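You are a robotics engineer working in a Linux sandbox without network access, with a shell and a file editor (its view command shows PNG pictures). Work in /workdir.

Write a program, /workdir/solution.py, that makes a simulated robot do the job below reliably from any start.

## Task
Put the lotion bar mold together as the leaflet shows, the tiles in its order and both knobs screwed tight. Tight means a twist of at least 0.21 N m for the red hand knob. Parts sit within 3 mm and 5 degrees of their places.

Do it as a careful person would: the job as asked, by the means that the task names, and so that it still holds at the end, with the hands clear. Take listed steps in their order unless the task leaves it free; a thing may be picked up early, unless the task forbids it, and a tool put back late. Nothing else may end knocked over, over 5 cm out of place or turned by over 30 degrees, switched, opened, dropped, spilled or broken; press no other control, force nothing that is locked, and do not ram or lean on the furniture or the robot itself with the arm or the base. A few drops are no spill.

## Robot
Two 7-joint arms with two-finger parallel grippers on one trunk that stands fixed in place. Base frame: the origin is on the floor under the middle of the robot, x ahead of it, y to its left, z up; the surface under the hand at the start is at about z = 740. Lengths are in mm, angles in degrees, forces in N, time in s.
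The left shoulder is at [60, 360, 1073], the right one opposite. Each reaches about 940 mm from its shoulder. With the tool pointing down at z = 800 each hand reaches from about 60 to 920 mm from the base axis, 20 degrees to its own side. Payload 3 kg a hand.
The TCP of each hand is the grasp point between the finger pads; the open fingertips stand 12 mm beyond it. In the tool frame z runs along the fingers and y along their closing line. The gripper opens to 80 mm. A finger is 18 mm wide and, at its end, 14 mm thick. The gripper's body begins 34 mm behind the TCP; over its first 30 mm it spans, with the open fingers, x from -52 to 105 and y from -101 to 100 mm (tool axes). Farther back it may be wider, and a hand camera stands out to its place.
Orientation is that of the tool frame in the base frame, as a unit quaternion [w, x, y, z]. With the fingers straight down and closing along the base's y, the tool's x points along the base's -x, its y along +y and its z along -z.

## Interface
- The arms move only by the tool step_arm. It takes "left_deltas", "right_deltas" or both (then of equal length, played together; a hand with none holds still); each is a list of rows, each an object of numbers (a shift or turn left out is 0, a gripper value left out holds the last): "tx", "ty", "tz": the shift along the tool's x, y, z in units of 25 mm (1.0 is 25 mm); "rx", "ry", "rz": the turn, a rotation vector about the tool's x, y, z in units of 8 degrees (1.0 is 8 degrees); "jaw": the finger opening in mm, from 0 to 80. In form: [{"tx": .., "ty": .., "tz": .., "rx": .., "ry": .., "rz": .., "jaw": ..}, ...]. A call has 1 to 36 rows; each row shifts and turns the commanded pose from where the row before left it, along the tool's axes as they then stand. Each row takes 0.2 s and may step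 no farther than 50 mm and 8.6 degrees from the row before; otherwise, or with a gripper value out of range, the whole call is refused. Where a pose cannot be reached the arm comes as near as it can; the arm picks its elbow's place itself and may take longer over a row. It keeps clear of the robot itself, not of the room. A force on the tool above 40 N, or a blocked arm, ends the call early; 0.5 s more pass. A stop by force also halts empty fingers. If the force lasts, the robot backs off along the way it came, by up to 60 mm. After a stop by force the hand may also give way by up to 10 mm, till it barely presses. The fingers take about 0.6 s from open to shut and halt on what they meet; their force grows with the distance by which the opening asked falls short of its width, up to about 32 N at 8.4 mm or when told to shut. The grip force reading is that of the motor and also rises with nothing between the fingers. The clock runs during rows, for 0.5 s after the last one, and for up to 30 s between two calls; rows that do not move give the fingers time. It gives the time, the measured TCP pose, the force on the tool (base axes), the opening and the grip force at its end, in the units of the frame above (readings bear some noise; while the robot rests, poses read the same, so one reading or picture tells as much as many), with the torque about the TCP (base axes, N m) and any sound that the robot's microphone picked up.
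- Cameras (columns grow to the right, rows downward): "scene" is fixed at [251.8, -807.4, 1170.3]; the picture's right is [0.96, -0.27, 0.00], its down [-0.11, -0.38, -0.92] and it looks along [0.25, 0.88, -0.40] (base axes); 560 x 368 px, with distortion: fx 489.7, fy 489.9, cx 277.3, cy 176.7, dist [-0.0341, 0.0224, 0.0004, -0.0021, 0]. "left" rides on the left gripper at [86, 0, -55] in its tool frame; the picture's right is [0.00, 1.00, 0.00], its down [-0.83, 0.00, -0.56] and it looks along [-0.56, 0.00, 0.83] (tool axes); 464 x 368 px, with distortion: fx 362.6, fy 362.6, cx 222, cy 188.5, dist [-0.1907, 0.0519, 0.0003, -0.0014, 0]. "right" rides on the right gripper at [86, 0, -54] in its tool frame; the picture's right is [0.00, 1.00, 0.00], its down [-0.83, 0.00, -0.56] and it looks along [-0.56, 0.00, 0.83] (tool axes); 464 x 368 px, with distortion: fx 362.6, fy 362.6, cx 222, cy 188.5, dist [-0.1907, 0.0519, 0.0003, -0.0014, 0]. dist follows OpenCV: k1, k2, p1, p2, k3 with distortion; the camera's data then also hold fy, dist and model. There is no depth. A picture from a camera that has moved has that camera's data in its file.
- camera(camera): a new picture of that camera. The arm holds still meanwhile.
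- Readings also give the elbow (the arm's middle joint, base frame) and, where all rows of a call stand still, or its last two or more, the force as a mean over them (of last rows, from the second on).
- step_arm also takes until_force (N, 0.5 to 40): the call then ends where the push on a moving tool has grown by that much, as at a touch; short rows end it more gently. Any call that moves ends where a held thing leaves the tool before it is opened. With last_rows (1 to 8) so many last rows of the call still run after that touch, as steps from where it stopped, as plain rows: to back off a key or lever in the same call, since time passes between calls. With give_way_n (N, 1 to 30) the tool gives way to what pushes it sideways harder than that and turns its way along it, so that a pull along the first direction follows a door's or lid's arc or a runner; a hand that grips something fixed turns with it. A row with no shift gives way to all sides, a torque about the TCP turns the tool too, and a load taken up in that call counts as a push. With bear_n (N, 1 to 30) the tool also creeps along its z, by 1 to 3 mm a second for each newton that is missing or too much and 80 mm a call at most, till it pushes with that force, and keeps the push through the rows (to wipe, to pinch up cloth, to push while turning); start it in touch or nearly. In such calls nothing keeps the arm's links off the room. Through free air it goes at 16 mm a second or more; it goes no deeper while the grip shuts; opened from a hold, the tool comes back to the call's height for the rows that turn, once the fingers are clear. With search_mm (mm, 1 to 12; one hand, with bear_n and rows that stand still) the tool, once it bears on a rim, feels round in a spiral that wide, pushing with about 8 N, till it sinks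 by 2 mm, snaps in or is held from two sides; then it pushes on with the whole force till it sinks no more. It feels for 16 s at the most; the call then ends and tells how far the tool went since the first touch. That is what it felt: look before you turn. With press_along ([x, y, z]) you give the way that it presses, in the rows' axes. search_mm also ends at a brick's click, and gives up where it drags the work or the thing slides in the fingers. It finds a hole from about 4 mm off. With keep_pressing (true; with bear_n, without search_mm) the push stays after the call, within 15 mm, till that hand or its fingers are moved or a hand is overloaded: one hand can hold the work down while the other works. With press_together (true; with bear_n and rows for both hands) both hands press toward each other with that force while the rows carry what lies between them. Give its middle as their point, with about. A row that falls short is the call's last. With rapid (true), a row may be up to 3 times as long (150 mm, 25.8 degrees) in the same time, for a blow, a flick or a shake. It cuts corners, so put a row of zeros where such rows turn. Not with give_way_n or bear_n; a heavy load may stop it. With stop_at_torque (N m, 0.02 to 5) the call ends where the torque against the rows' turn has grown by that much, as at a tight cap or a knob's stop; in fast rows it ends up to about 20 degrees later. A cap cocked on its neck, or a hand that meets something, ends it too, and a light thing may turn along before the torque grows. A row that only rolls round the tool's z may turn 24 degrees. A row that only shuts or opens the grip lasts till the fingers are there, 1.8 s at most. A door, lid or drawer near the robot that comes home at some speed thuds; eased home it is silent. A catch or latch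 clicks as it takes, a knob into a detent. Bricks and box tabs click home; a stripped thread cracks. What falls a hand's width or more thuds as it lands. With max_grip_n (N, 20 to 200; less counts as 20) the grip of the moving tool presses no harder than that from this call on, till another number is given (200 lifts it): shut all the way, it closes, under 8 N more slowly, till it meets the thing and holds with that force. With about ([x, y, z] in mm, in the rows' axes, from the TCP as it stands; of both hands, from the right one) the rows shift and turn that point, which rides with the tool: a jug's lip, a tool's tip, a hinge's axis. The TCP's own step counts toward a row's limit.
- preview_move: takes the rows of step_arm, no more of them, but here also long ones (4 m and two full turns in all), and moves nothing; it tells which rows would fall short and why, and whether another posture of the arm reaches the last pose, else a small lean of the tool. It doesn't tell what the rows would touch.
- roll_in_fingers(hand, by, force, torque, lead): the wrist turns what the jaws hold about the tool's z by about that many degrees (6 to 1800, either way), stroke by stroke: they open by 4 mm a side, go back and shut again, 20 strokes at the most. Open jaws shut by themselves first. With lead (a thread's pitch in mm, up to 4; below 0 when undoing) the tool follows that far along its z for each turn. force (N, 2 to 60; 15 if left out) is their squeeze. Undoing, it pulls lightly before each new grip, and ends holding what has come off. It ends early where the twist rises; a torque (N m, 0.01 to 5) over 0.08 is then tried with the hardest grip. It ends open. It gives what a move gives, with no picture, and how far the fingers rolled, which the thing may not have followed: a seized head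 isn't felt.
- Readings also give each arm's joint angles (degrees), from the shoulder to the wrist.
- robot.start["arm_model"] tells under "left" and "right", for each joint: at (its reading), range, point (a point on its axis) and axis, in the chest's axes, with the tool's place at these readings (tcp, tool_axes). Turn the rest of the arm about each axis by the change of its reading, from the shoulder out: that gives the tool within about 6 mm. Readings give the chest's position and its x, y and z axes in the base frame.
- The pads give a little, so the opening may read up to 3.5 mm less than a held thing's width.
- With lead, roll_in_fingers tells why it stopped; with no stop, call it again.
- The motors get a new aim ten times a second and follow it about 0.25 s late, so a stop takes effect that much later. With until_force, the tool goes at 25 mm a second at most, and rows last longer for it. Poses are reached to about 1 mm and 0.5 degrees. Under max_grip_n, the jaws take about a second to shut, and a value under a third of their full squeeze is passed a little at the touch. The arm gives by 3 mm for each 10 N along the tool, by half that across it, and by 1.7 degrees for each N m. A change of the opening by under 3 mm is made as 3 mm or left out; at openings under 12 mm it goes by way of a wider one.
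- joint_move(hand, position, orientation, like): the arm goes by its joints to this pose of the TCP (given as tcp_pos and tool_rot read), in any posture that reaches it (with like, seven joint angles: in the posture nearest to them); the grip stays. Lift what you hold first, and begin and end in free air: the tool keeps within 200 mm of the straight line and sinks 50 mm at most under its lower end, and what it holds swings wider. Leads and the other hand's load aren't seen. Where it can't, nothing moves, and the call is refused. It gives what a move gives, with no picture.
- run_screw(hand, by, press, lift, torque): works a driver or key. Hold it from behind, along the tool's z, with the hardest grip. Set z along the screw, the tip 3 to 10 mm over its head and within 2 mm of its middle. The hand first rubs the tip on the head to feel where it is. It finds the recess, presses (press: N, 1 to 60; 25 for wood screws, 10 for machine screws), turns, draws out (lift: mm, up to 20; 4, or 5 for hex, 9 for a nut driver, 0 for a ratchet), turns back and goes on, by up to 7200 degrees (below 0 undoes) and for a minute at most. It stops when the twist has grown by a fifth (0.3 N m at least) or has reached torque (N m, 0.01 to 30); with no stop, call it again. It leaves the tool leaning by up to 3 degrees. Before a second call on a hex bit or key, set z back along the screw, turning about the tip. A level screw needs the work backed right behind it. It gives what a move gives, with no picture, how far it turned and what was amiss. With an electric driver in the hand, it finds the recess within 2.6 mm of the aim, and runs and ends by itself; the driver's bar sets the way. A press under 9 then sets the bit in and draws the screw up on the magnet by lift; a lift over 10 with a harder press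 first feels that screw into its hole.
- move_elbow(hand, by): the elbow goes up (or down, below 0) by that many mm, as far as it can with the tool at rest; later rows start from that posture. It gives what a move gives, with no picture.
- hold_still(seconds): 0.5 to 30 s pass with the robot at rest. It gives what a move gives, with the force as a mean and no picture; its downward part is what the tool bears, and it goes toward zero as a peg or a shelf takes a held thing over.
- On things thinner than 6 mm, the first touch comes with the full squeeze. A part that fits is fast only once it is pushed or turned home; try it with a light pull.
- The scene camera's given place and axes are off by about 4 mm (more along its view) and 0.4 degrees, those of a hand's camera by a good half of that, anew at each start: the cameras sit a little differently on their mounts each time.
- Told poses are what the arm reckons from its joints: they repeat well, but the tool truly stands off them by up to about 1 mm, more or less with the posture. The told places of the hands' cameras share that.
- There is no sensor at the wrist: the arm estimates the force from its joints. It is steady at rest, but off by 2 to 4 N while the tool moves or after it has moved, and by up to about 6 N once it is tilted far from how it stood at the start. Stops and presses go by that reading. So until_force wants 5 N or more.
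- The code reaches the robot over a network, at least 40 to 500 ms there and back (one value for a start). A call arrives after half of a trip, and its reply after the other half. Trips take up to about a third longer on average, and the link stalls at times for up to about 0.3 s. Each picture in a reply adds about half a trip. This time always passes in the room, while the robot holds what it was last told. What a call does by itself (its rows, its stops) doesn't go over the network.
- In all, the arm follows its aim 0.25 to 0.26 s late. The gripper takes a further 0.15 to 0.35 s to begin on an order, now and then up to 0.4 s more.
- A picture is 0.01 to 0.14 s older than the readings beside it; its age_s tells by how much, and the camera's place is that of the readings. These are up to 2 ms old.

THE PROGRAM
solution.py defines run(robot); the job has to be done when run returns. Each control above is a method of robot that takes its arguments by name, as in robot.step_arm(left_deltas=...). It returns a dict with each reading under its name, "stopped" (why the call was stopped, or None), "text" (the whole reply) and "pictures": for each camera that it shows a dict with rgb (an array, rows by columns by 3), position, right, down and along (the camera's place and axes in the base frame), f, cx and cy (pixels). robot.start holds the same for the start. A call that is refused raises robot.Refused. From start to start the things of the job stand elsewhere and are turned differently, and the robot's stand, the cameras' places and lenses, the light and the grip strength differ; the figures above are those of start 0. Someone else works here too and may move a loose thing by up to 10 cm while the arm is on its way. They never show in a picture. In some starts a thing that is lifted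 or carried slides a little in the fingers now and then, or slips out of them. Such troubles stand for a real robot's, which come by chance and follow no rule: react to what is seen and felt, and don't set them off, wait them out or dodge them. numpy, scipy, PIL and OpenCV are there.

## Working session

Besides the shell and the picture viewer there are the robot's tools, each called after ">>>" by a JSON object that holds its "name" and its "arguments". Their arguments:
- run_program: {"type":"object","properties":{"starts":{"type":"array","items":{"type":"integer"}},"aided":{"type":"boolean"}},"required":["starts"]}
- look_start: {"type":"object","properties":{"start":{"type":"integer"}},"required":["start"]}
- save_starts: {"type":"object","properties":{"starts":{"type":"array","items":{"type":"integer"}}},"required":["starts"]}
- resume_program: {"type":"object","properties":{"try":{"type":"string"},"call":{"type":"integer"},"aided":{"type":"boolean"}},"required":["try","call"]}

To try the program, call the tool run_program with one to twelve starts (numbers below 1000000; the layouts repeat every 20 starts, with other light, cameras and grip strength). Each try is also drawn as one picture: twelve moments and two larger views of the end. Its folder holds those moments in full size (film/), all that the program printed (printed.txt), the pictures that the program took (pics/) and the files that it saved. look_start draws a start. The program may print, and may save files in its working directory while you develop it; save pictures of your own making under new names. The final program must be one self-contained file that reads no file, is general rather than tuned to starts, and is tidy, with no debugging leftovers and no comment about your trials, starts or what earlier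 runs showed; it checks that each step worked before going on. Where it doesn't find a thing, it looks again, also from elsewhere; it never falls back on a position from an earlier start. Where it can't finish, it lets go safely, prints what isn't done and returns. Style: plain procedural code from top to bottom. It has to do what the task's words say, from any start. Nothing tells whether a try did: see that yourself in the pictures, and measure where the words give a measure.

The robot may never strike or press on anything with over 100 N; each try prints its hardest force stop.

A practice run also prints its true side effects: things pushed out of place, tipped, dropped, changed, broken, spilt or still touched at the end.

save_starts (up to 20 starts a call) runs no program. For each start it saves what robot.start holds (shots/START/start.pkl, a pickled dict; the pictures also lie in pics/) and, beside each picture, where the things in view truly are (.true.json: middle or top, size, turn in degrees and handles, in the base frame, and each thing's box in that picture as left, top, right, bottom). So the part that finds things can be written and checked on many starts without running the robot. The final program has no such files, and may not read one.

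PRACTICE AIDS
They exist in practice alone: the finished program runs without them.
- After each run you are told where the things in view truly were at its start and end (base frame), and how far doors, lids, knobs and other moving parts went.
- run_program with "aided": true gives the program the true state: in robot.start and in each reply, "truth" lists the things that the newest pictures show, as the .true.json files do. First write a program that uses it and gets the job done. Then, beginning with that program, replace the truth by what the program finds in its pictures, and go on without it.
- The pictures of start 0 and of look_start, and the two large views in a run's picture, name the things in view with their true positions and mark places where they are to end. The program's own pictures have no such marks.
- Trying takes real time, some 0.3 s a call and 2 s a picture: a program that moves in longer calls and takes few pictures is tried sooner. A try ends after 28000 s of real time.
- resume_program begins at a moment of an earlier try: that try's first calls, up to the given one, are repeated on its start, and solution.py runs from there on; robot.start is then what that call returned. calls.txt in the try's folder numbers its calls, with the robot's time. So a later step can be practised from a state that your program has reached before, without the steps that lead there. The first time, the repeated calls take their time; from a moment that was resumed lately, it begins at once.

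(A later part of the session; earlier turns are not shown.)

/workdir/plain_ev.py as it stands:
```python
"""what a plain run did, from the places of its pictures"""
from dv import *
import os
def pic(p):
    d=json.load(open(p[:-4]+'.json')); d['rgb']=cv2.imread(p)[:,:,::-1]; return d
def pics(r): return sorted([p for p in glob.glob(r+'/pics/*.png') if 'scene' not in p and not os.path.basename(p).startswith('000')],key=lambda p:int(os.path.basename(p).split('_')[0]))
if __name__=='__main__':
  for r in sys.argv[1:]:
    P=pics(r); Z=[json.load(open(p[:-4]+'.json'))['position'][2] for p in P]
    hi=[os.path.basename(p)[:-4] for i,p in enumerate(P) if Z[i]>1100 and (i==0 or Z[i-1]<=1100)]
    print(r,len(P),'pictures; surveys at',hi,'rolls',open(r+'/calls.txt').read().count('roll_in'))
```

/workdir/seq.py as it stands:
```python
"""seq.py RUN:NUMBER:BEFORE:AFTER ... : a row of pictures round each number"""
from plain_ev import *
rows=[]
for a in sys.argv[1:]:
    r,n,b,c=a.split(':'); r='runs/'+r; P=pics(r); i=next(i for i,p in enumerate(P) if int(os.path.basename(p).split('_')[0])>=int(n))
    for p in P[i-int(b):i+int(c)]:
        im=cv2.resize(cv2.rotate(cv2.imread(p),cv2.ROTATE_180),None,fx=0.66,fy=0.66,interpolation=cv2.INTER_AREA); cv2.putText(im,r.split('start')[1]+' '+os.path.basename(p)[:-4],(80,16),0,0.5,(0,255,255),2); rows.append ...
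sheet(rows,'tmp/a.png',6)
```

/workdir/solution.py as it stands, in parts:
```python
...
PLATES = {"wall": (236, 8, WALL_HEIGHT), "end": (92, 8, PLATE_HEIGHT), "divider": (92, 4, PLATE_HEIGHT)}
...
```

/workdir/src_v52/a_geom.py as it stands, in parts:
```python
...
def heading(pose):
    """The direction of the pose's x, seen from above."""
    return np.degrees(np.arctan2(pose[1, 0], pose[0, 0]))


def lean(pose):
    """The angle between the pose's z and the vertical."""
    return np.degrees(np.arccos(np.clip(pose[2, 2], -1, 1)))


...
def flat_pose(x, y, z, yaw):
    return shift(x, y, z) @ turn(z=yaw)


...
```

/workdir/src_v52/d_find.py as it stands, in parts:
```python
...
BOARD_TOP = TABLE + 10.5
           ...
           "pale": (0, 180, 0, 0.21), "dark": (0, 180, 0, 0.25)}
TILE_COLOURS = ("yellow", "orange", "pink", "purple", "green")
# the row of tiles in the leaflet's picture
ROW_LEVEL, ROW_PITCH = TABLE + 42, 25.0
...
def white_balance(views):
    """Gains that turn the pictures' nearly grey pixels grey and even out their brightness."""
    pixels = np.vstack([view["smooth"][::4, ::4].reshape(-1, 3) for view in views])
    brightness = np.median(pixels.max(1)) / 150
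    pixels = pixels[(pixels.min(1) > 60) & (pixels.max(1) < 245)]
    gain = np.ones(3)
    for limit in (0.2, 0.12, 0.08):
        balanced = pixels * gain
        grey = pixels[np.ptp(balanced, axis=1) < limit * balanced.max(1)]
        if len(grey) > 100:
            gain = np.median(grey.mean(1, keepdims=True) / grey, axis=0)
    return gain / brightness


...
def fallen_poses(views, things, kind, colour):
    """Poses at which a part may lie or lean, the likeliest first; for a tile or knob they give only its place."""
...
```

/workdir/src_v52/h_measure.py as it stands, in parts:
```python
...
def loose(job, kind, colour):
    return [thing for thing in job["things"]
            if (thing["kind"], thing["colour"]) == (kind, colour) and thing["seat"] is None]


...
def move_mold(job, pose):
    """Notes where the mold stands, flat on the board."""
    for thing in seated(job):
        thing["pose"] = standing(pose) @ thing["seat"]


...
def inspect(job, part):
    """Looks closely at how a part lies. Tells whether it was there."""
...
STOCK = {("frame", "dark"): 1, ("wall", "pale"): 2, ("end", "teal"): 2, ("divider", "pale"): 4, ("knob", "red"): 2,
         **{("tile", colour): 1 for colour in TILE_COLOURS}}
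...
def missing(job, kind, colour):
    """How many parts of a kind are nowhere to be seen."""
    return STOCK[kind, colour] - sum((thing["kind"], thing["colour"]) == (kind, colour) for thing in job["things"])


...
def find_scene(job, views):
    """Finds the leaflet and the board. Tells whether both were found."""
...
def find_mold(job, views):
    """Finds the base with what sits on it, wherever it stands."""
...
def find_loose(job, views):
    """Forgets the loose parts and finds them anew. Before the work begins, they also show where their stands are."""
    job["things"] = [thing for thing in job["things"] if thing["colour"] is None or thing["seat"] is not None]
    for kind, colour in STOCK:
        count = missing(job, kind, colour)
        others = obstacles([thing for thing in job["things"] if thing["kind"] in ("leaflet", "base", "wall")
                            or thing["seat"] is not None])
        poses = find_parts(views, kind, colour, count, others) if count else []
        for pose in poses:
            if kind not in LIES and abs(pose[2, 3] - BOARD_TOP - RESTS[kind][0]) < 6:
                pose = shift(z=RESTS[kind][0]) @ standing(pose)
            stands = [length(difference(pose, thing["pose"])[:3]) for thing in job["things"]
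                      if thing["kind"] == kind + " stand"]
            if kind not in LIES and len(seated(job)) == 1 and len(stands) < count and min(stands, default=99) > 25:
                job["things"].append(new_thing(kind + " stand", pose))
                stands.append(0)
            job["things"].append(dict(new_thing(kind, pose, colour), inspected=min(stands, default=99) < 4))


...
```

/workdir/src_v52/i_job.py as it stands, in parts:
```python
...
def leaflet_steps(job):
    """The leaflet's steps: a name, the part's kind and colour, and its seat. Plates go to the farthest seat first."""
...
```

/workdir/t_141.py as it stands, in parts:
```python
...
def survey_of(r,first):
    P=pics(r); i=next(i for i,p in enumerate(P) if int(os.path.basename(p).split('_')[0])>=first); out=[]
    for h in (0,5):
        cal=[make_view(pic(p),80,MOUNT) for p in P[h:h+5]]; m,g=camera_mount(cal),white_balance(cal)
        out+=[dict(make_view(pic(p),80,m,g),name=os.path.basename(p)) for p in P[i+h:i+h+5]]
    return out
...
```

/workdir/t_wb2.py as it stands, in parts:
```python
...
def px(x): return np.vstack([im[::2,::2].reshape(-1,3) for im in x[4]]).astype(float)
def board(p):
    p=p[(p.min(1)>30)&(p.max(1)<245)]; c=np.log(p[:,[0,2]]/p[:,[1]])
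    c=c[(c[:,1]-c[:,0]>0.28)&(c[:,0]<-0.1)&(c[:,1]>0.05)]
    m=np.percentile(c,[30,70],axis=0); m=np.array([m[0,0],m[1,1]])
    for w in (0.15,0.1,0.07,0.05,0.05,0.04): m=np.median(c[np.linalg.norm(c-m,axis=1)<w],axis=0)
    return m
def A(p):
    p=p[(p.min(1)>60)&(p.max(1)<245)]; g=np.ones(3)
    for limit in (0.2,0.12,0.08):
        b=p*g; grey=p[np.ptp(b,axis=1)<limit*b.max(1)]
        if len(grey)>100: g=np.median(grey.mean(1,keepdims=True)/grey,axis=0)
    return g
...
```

```bash
cd /workdir && cat > t_wb4.py <<'E'
from t_wb2 import *
P=[px(x)[::2] for x in R]; Bd=np.array([board(p) for p in P])
H=[]
for p,b in zip(P,Bd):
    p=p[(p.min(1)>60)&(p.max(1)<245)]; t=np.log(p[:,2]/p[:,0])-(b[1]-b[0]-0.374); H.append(np.histogram(t,np.arange(-1.0,0.9,0.05))[0]/len(t))
H=np.array(H)
for a,lo,me in zip(np.arange(-0.975,0.9,0.05),H.min(0),np.median(H,0)): print(f'{a:.2f}:{100*lo:.1f}/{100*me:.1f}',end='  ')
print()
def refine(p,g,limits=(0.12,0.08)):
    for limit in limits:
        b=p*g; grey=p[np.ptp(b,axis=1)<limit*b.max(1)]
        if len(grey)>100: g=np.median(grey.mean(1,keepdims=True)/grey,axis=0)
    return g
def F(q):
    def f(p):
        p=p[(p.min(1)>60)&(p.max(1)<245)]; cast=np.percentile(np.log(p[:,2]/p[:,0]),q)-0.37
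        return refine(p,np.exp(cast*np.array([0.5,0,-0.5])))
    return f
def G3(wood):
    def f(p):
        p=p[(p.min(1)>60)&(p.max(1)<245)]; t=np.log(p[:,2]/p[:,0])
        cast=max(np.arange(-0.5,0.5,0.02),key=lambda c:np.prod([np.mean(np.abs(t-c-k)<0.06) for k in (wood,0,0.37)]))
        return refine(p,np.exp(cast*np.array([0.5,0,-0.5])))
    return f
for name,f in [('F90',F(90)),('F93',F(93)),('G-.45',G3(-0.45)),('G-.5',G3(-0.5))]:
    out=[]
    for cast in ((1,1,1),(0.92,1,1.08),(0.85,1,1.15),(1.08,1,0.92),(1.15,1,0.85),(1,1.08,1),(1,0.93,1),(1.25,1.25,1.25),(1.1,1.25,1.4),(0.7,0.7,0.7)):
        G=np.array([f(np.minimum(p*cast,255))*cast for p in P]); c=Bd+np.log(G[:,[0,2]]/G[:,[1]]); d=np.linalg.norm(c-(-0.194,0.18),axis=1)
        out.append(f'{(d>0.07).sum()}/{d.max():.2f}')
    print(name,*out)
E
python t_wb4.py
```

```text
-0.97:0.0/0.1  -0.92:0.0/0.1  -0.87:0.0/0.1  -0.82:0.0/0.1  -0.77:0.0/0.1  -0.72:0.0/0.1  -0.67:0.1/0.4  -0.62:0.3/2.0  -0.57:1.3/5.7  -0.52:2.6/7.3  -0.47:2.1/5.0  -0.42:1.2/2.8  -0.37:0.5/1.6  -0.32:0.4/1.0  -0.27:0.4/0.9  -0.22:0.6/0.9  -0.17:0.5/0.9  -0.12:0.6/1.3  -0.07:0.8/1.7  -0.02:1.9/12.1  0.03:3.6/11.8  0.08:1.8/3.9  0.13:0.9/2.7  0.18:0.3/1.0  0.23:0.3/1.2  0.28:0.6/1.7  0.33:2.8/5.4  0.38:7.8/17.1  0.43:0.2/3.9  0.48:0.0/0.1  0.53:0.0/0.0  0.58:0.0/0.0  0.63:0.0/0.0  0.68:0.0/0.0  0.73:0.0/0.0  0.78:0.0/0.0  0.83:0.0/0.0  
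F90 0/0.03 0/0.03 0/0.03 0/0.03 0/0.03 0/0.03 0/0.03 0/0.03 5/0.09 0/0.03
F93 0/0.03 0/0.03 0/0.03 0/0.03 0/0.03 0/0.03 0/0.03 0/0.03 0/0.03 0/0.03
G-.45 0/0.03 0/0.03 0/0.03 0/0.03 0/0.03 0/0.03 0/0.03 0/0.03 0/0.03 0/0.03
G-.5 0/0.03 0/0.03 0/0.03 0/0.03 0/0.03 0/0.03 0/0.03 0/0.03 0/0.03 0/0.03
```

View /workdir/tmp/a.png

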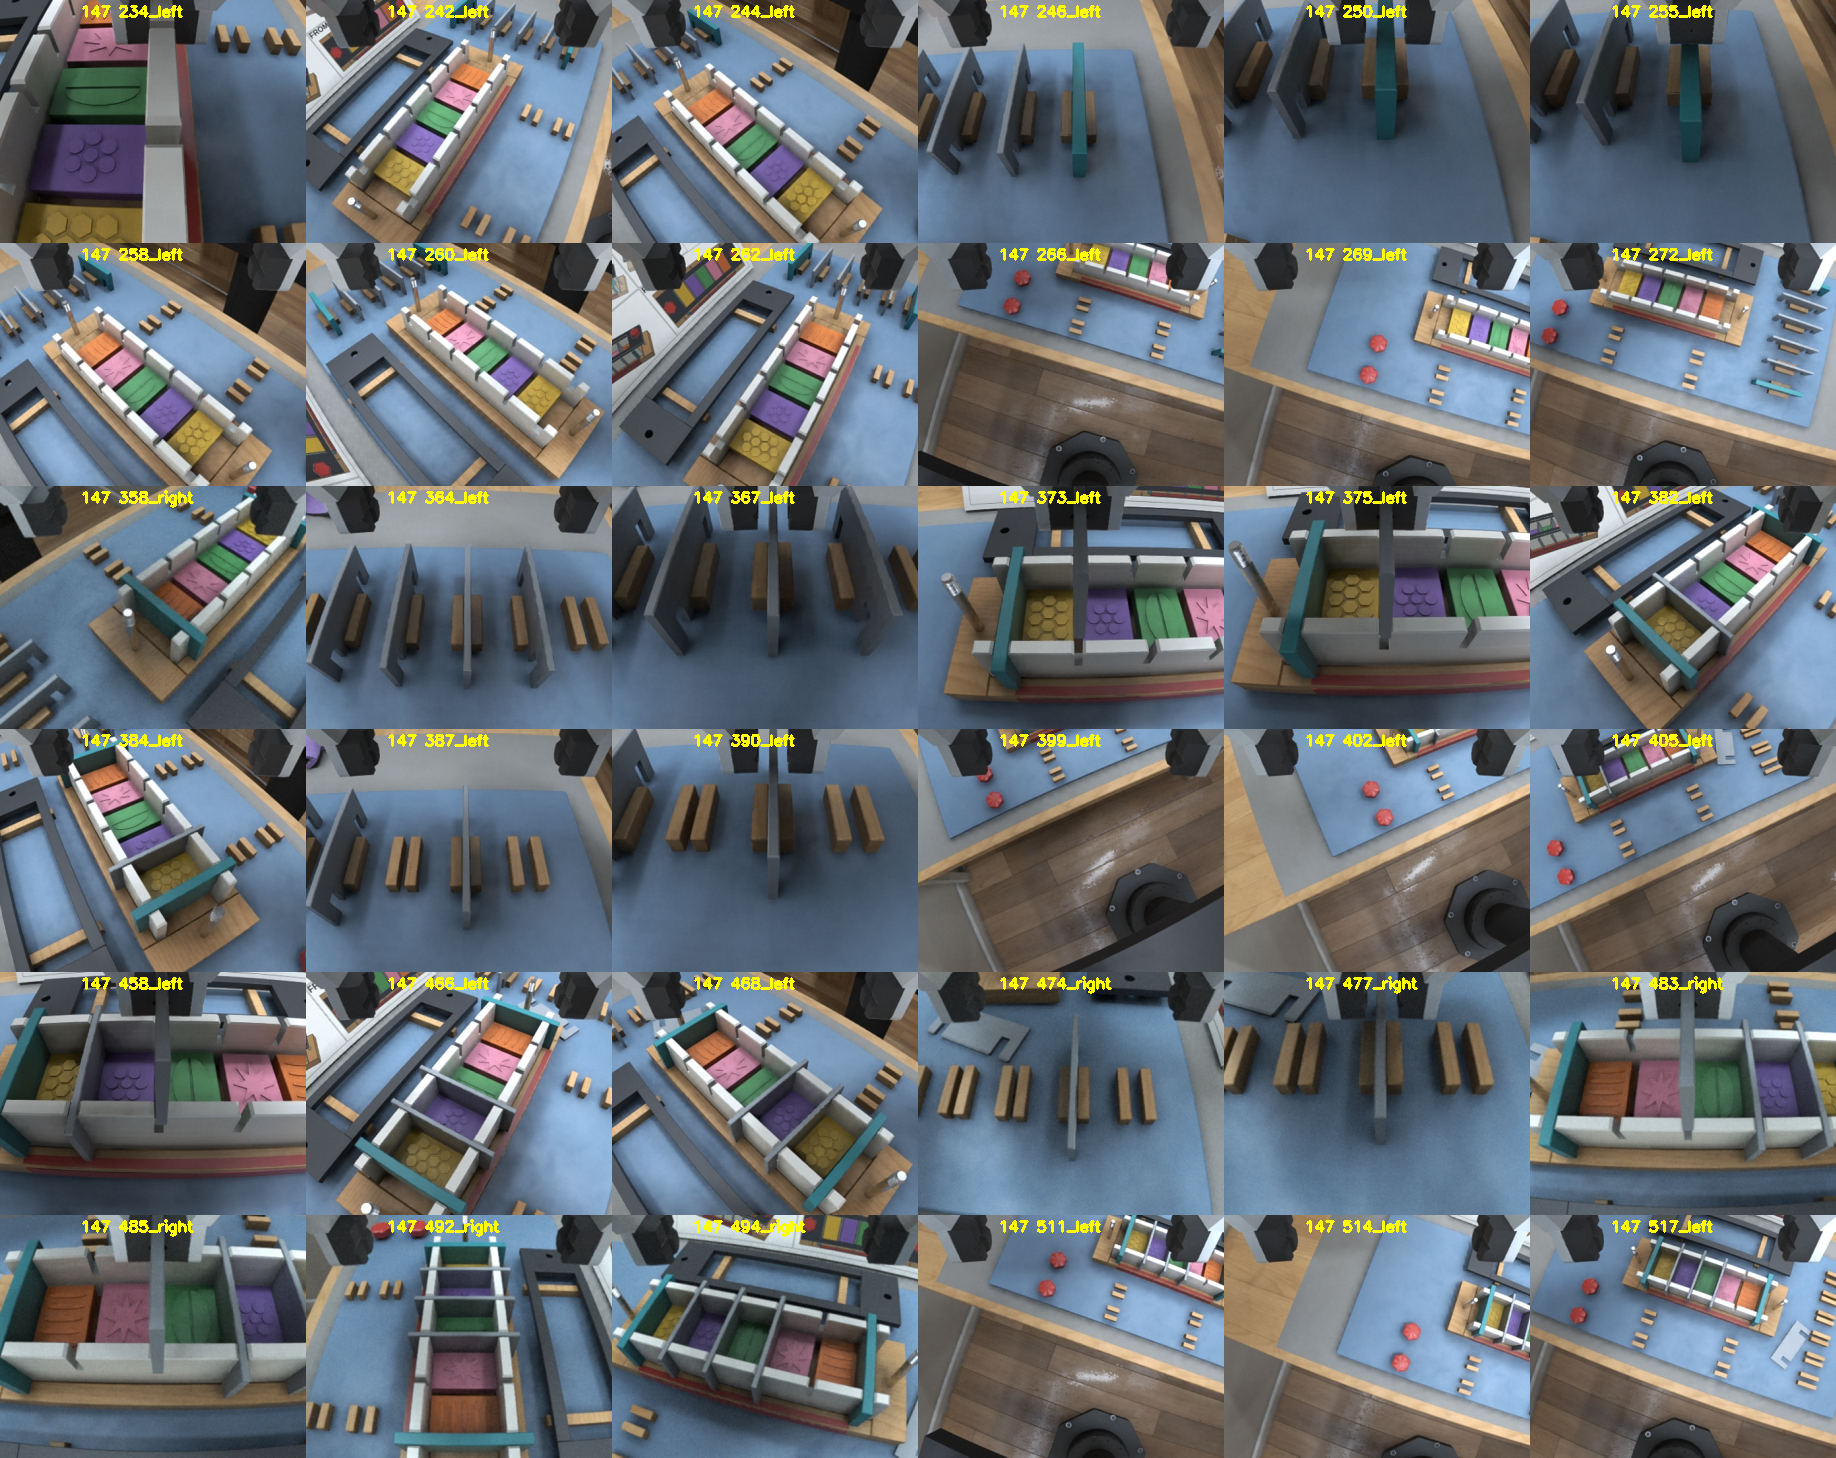

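```bash
cd /workdir && python - <<'E'
p='src/d_find.py'; s=open(p).read()
old='''    """Gains that turn the pictures' nearly grey pixels grey and even out their brightness."""
'''
new='''    """Gains that turn the pictures' grey pixels grey and even out their brightness; the board gives a first guess."""
'''
assert old in s; s=s.replace(old,new)
old='''    gain = np.ones(3)
    for limit in (0.2, 0.12, 0.08):
'''
new='''    gain = (np.percentile(pixels[:, 2] / pixels[:, 0], 95) / BOARD_BLUENESS) ** np.array([0.5, 0, -0.5])
    for limit in (0.16, 0.12, 0.08):
'''
assert old in s; s=s.replace(old,new)
old='''TILE_COLOURS = ("yellow", "orange", "pink", "purple", "green")
'''
new=old+'''# blue over red in white light for the board, the bluest of the large things
BOARD_BLUENESS = 1.47
'''
assert old in s; s=s.replace(old,new); open(p,'w').write(s)
E
cat > t_wb5.py <<'E'
from t_wb2 import *
P=[px(x) for x in R]; Bd=np.array([board(p) for p in P])
def N(p):
    v=np.zeros((len(p)*4,4,3),np.float32); v[::4,0]=p; return white_balance([{'smooth':v}])
old=np.array([A(p) for p in P]); new=np.array([N(p) for p in P])
d=np.abs(np.log(new/new.mean(1,keepdims=True))-np.log(old/old.mean(1,keepdims=True))).max(1); print('change vs old',np.sort(d)[-4:].round(4).tolist())
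for cast in ((1,1,1),(0.85,1,1.15),(1.15,1,0.85),(1,1.08,1),(1,0.93,1),(1.1,1.25,1.4),(0.7,0.7,0.7)):
    G=np.array([N(np.minimum(p[::2]*cast,255))*cast for p in P]); c=Bd+np.log(G[:,[0,2]]/G[:,[1]]); d=np.linalg.norm(c-(-0.194,0.18),axis=1); print(cast,(d>0.07).sum(),round(d.max(),3))
E
python t_wb5.py; python t_141.py | head -26; python seq.py 052_start147:557:8:0 052_start147:616:8:0 052_start147:662:6:0 052_start147:722:10:0 052_start147:765:0:10
```

```text
change vs old [0.0005, 0.0006, 0.0021, 0.2138]
(1, 1, 1) 0 0.028
(0.85, 1, 1.15) 0 0.028
(1.15, 1, 0.85) 0 0.026
(1, 1.08, 1) 0 0.028
(1, 0.93, 1) 0 0.028
(1.1, 1.25, 1.4) 0 0.027
(0.7, 0.7, 0.7) 0 0.028
True
[660.15 139.46 750.5 ]
None leaflet [853.15 141.15 739.56]
None board [658.  139.  750.5]
None base [660.15 139.46 750.5 ]
None frame stand [774.71 139.72 762.2 ]
dark frame [774.71 139.72 762.2 ]
None wall stand [521.97 139.69 750.5 ]
pale wall [521.97 139.69 750.5 ]
None wall stand [568.15 139.6  750.5 ]
pale wall [568.15 139.6  750.5 ]
None end stand [ 555.07 -106.25  750.5 ]
teal end [ 555.07 -106.25  750.5 ]
None end stand [ 770.42 -106.38  750.5 ]
teal end [ 770.42 -106.38  750.5 ]
None divider stand [ 726.81 -106.46  750.5 ]
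pale divider [ 726.81 -106.46  750.5 ]
None divider stand [ 640.91 -106.43  750.5 ]
pale divider [ 640.91 -106.43  750.5 ]
None divider stand [ 683.87 -106.29  750.5 ]
pale divider [ 683.87 -106.29  750.5 ]
None divider stand [ 598.12 -106.24  750.5 ]
pale divider [ 598.12 -106.24  750.5 ]
red knob [585.21 350.32 747.06]
red knob [475.58 337.88 745.19]
yellow tile [649.85 350.17 750.63]
```

View /workdir/tmp/a.png

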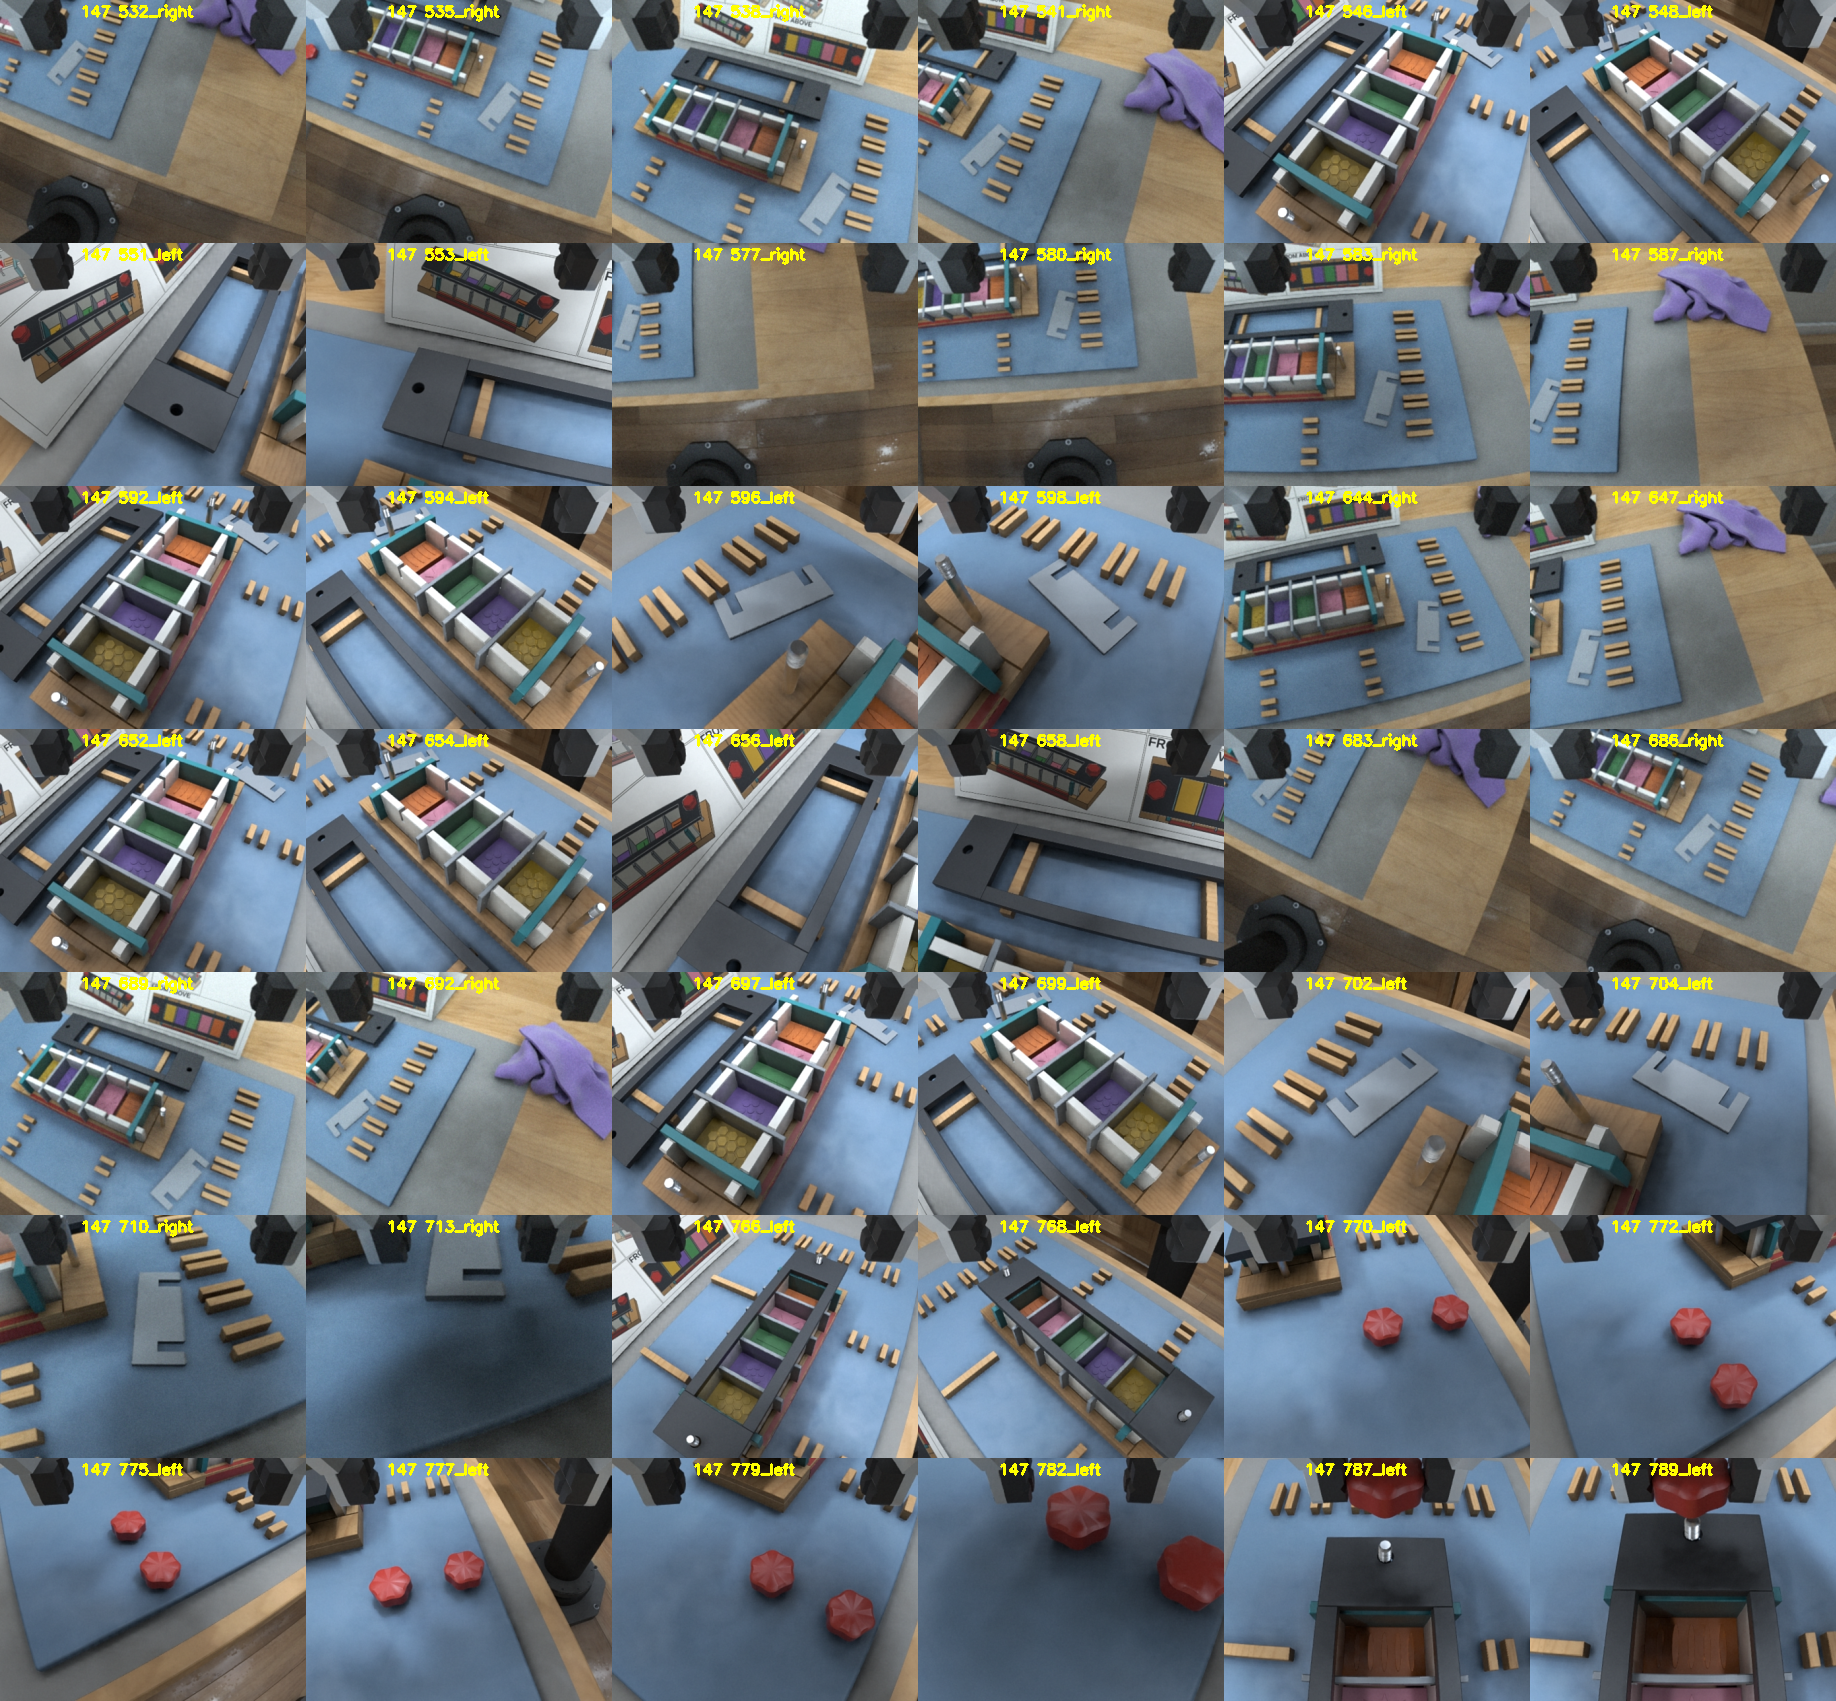

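```bash
cd /workdir && cat > t_147.py <<'E'
from t_141 import *
r='runs/052_start147'; V=survey_of(r,0)
job={"things":[],"board":None,"base":None,"order":None}
find_scene(job,V); find_mold(job,V); find_loose(job,V)
for name,kind,colour,seat in leaflet_steps(job)[:12]:
    p=loose(job,kind,colour)[0]; p['seat']=seat
move_mold(job,flat_pose(658,140,BOARD_TOP,heading(job['base']['pose'])))
for n in (511,557,616,662):
    V=survey_of(r,n); find_mold(job,V); find_loose(job,V)
    print(n,[(t['pose'][:3,3].round().tolist(),round(heading(t['pose'])),t['inspected']) for t in loose(job,'divider','pale')])
    things=[t for t in job['things'] if t['kind']!='divider' or t['seat'] is not None]
    print('   fallen',[(p[:3,3].round().tolist(),round(lean(p))) for p in fallen_poses(V,things,'divider','pale')])
E
python t_147.py
```

```text
511 [([807.0, 243.0, 758.0], 90, False)]
   fallen [([605.0, -72.0, 751.0], 91), ([818.0, 358.0, 793.0], 140)]
557 []
   fallen [([606.0, -71.0, 747.0], 93), ([606.0, -71.0, 751.0], 90), ([473.0, 255.0, 741.0], 1)]
616 [([799.0, 180.0, 757.0], 90, False)]
   fallen [([596.0, -68.0, 751.0], 91)]
662 []
   fallen [([596.0, -68.0, 751.0], 91), ([821.0, 341.0, 789.0], 138)]
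```

```bash
cd /workdir && python - <<'E'
p='src/h_measure.py'; s=open(p).read()
old='''    for kind, colour in STOCK:
        while missing(job, kind, colour):
'''
new='''    for kind, colour in STOCK:
        for part in loose(job, kind, colour):
            if kind in PLATES and not (part["inspected"] or inspect(job, part)):
                job["things"] = [thing for thing in job["things"] if thing is not part]
        while missing(job, kind, colour):
'''
assert old in s; s=s.replace(old,new); open(p,'w').write(s)
E
./build.sh && python lint.py && md5sum solution.py && rm -rf src_v53 && cp -r src src_v53 && cp solution.py solution_v53.py && diff solution_v52.py solution.py
```

```text
no docstring: ['shift', 'inverse', 'apply', 'rotation_vector', 'flat_pose', 'length', 'rectangle', 'uprights', 'circle', 'base_shape', 'wall_shape', 'frame_shape', 'knob_shape', 'in_picture', 'stepped', 'take_reading', 'look', 'hand_points', 'seated', 'loose', 'cheapest', 'open_steps', 'run']
1974 lines
5b8ed16af3feb1789af0fd8d4c0eaa67  solution.py
507a508,509
> # blue over red in white light for the board, the bluest of the large things
> BOARD_BLUENESS = 1.47
519c521
<     """Gains that turn the pictures' nearly grey pixels grey and even out their brightness."""
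---
>     """Gains that turn the pictures' grey pixels grey and even out their brightness; the board gives a first guess."""
523,524c525,526
<     gain = np.ones(3)
<     for limit in (0.2, 0.12, 0.08):
---
>     gain = (np.percentile(pixels[:, 2] / pixels[:, 0], 95) / BOARD_BLUENESS) ** np.array([0.5, 0, -0.5])
>     for limit in (0.16, 0.12, 0.08):
1550a1553,1555
>         for part in loose(job, kind, colour):
>             if kind in PLATES and not (part["inspected"] or inspect(job, part)):
>                 job["things"] = [thing for thing in job["things"] if thing is not part]
```

>>> {"name": "run_program", "arguments": {"starts": [141,147], "aided": false}}

```text
start 141: the program ran to its end; ended at 1337 s after 554 calls; force stops 0; side effects: none; picture: runs/053_start141/film.png
truly, at the start (base frame, mm): mold base middle [661.0, 140.0, 790.0], turned -90.0 degrees; honeycomb tile middle [651.0, 350.0, 756.0], turned -90.0 degrees; flower tile middle [531.0, 527.0, 746.0], turned 64.0 degrees; leaf tile middle [763.0, 359.0, 756.0], turned -155.0 degrees; star tile middle [640.0, 534.0, 746.0], turned 103.0 degrees; stripe tile middle [733.0, 483.0, 753.0], turned -15.0 degrees; long mold wall middle [523.0, 140.0, 772.0], turned -90.0 degrees; long mold wall middle [569.0, 140.0, 772.0], turned -90.0 degrees; mold end middle [771.0, -105.0, 769.0], turned 0.0 degrees; mold divider middle [728.0, -105.0, 769.0], turned 0.0 degrees; mold divider middle [685.0, -105.0, 769.0], turned 0.0 degrees; mold divider middle [642.0, -105.0, 769.0], turned 0.0 degrees; mold divider middle [599.0, -105.0, 769.0], turned 0.0 degrees; mold end middle [556.0, -105.0, 769.0], turned 0.0 degrees; clamp frame middle [775.0, 140.0, 766.0], turned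 -90.0 degrees; red hand knob middle [586.0, 350.0, 760.0], turned -90.0 degrees
truly, at the end (base frame, mm): mold base middle [655.0, 140.0, 790.0], turned -93.0 degrees; honeycomb tile middle [659.0, 220.0, 776.0], turned -93.0 degrees; flower tile middle [657.0, 180.0, 776.0], turned -93.0 degrees; leaf tile middle [656.0, 140.0, 776.0], turned 88.0 degrees; star tile middle [654.0, 100.0, 776.0], turned 88.0 degrees; stripe tile middle [652.0, 60.0, 776.0], turned -93.0 degrees; long mold wall middle [624.0, 142.0, 786.0], turned -93.0 degrees; long mold wall middle [688.0, 139.0, 786.0], turned -93.0 degrees; mold end middle [652.0, 39.0, 789.0], turned -93.0 degrees; mold divider middle [653.0, 80.0, 789.0], turned -93.0 degrees; mold divider middle [655.0, 120.0, 789.0], turned 87.0 degrees; mold divider middle [659.0, 200.0, 789.0], turned 87.0 degrees; mold divider middle [657.0, 160.0, 789.0], turned 87.0 degrees; mold end middle [661.0, 242.0, 789.0], turned 87.0 degrees; clamp frame middle [656.0, 140.0, 812.0], turned -93.0 degrees; red hand knob middle [649.0, 7.0, 826.0], turned -146.0 degrees
The mold is put together and both knobs are tight.

start 147: the program ran to its end; ended at 1360 s after 586 calls; force stops 0; side effects: none; picture: runs/053_start147/film.png
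truly, at the start (base frame, mm): mold base middle [661.0, 140.0, 790.0], turned -90.0 degrees; honeycomb tile middle [651.0, 350.0, 756.0], turned -90.0 degrees; flower tile middle [704.0, 513.0, 746.0], turned 40.0 degrees; leaf tile middle [779.0, 359.0, 756.0], turned -117.0 degrees; star tile middle [555.0, 501.0, 752.0], turned 27.0 degrees; stripe tile middle [540.0, 415.0, 756.0], turned -104.0 degrees; long mold wall middle [523.0, 140.0, 772.0], turned -90.0 degrees; long mold wall middle [569.0, 140.0, 772.0], turned -90.0 degrees; mold end middle [771.0, -105.0, 769.0], turned 0.0 degrees; mold divider middle [728.0, -105.0, 769.0], turned 0.0 degrees; mold divider middle [685.0, -105.0, 769.0], turned 0.0 degrees; mold divider middle [642.0, -105.0, 769.0], turned 0.0 degrees; mold divider middle [599.0, -105.0, 769.0], turned 0.0 degrees; mold end middle [556.0, -105.0, 769.0], turned 0.0 degrees; clamp frame middle [775.0, 140.0, 766.0], turned -90.0 degrees; red hand knob middle [586.0, 350.0, 760.0], turned -90.0 degrees
truly, at the end (base frame, mm): mold base middle [658.0, 140.0, 790.0], turned -90.0 degrees; honeycomb tile middle [659.0, 219.0, 776.0], turned -90.0 degrees; flower tile middle [659.0, 179.0, 776.0], turned -90.0 degrees; leaf tile middle [658.0, 139.0, 776.0], turned -90.0 degrees; star tile middle [658.0, 99.0, 776.0], turned -90.0 degrees; stripe tile middle [657.0, 59.0, 776.0], turned -90.0 degrees; long mold wall middle [626.0, 140.0, 786.0], turned -90.0 degrees; long mold wall middle [690.0, 139.0, 786.0], turned -90.0 degrees; mold end middle [657.0, 38.0, 789.0], turned -91.0 degrees; mold divider middle [658.0, 79.0, 789.0], turned -91.0 degrees; mold divider middle [658.0, 119.0, 789.0], turned 89.0 degrees; mold divider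 middle [659.0, 200.0, 789.0], turned 90.0 degrees; mold divider middle [659.0, 159.0, 789.0], turned 89.0 degrees; mold end middle [660.0, 241.0, 789.0], turned 90.0 degrees; clamp frame middle [659.0, 139.0, 812.0], turned -91.0 degrees; red hand knob middle [657.0, 7.0, 826.0], turned -125.0 degrees
The mold is put together and both knobs are tight.
```

```bash
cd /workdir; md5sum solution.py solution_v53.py
```

```text
5b8ed16af3feb1789af0fd8d4c0eaa67  solution.py
5b8ed16af3feb1789af0fd8d4c0eaa67  solution_v53.py
```

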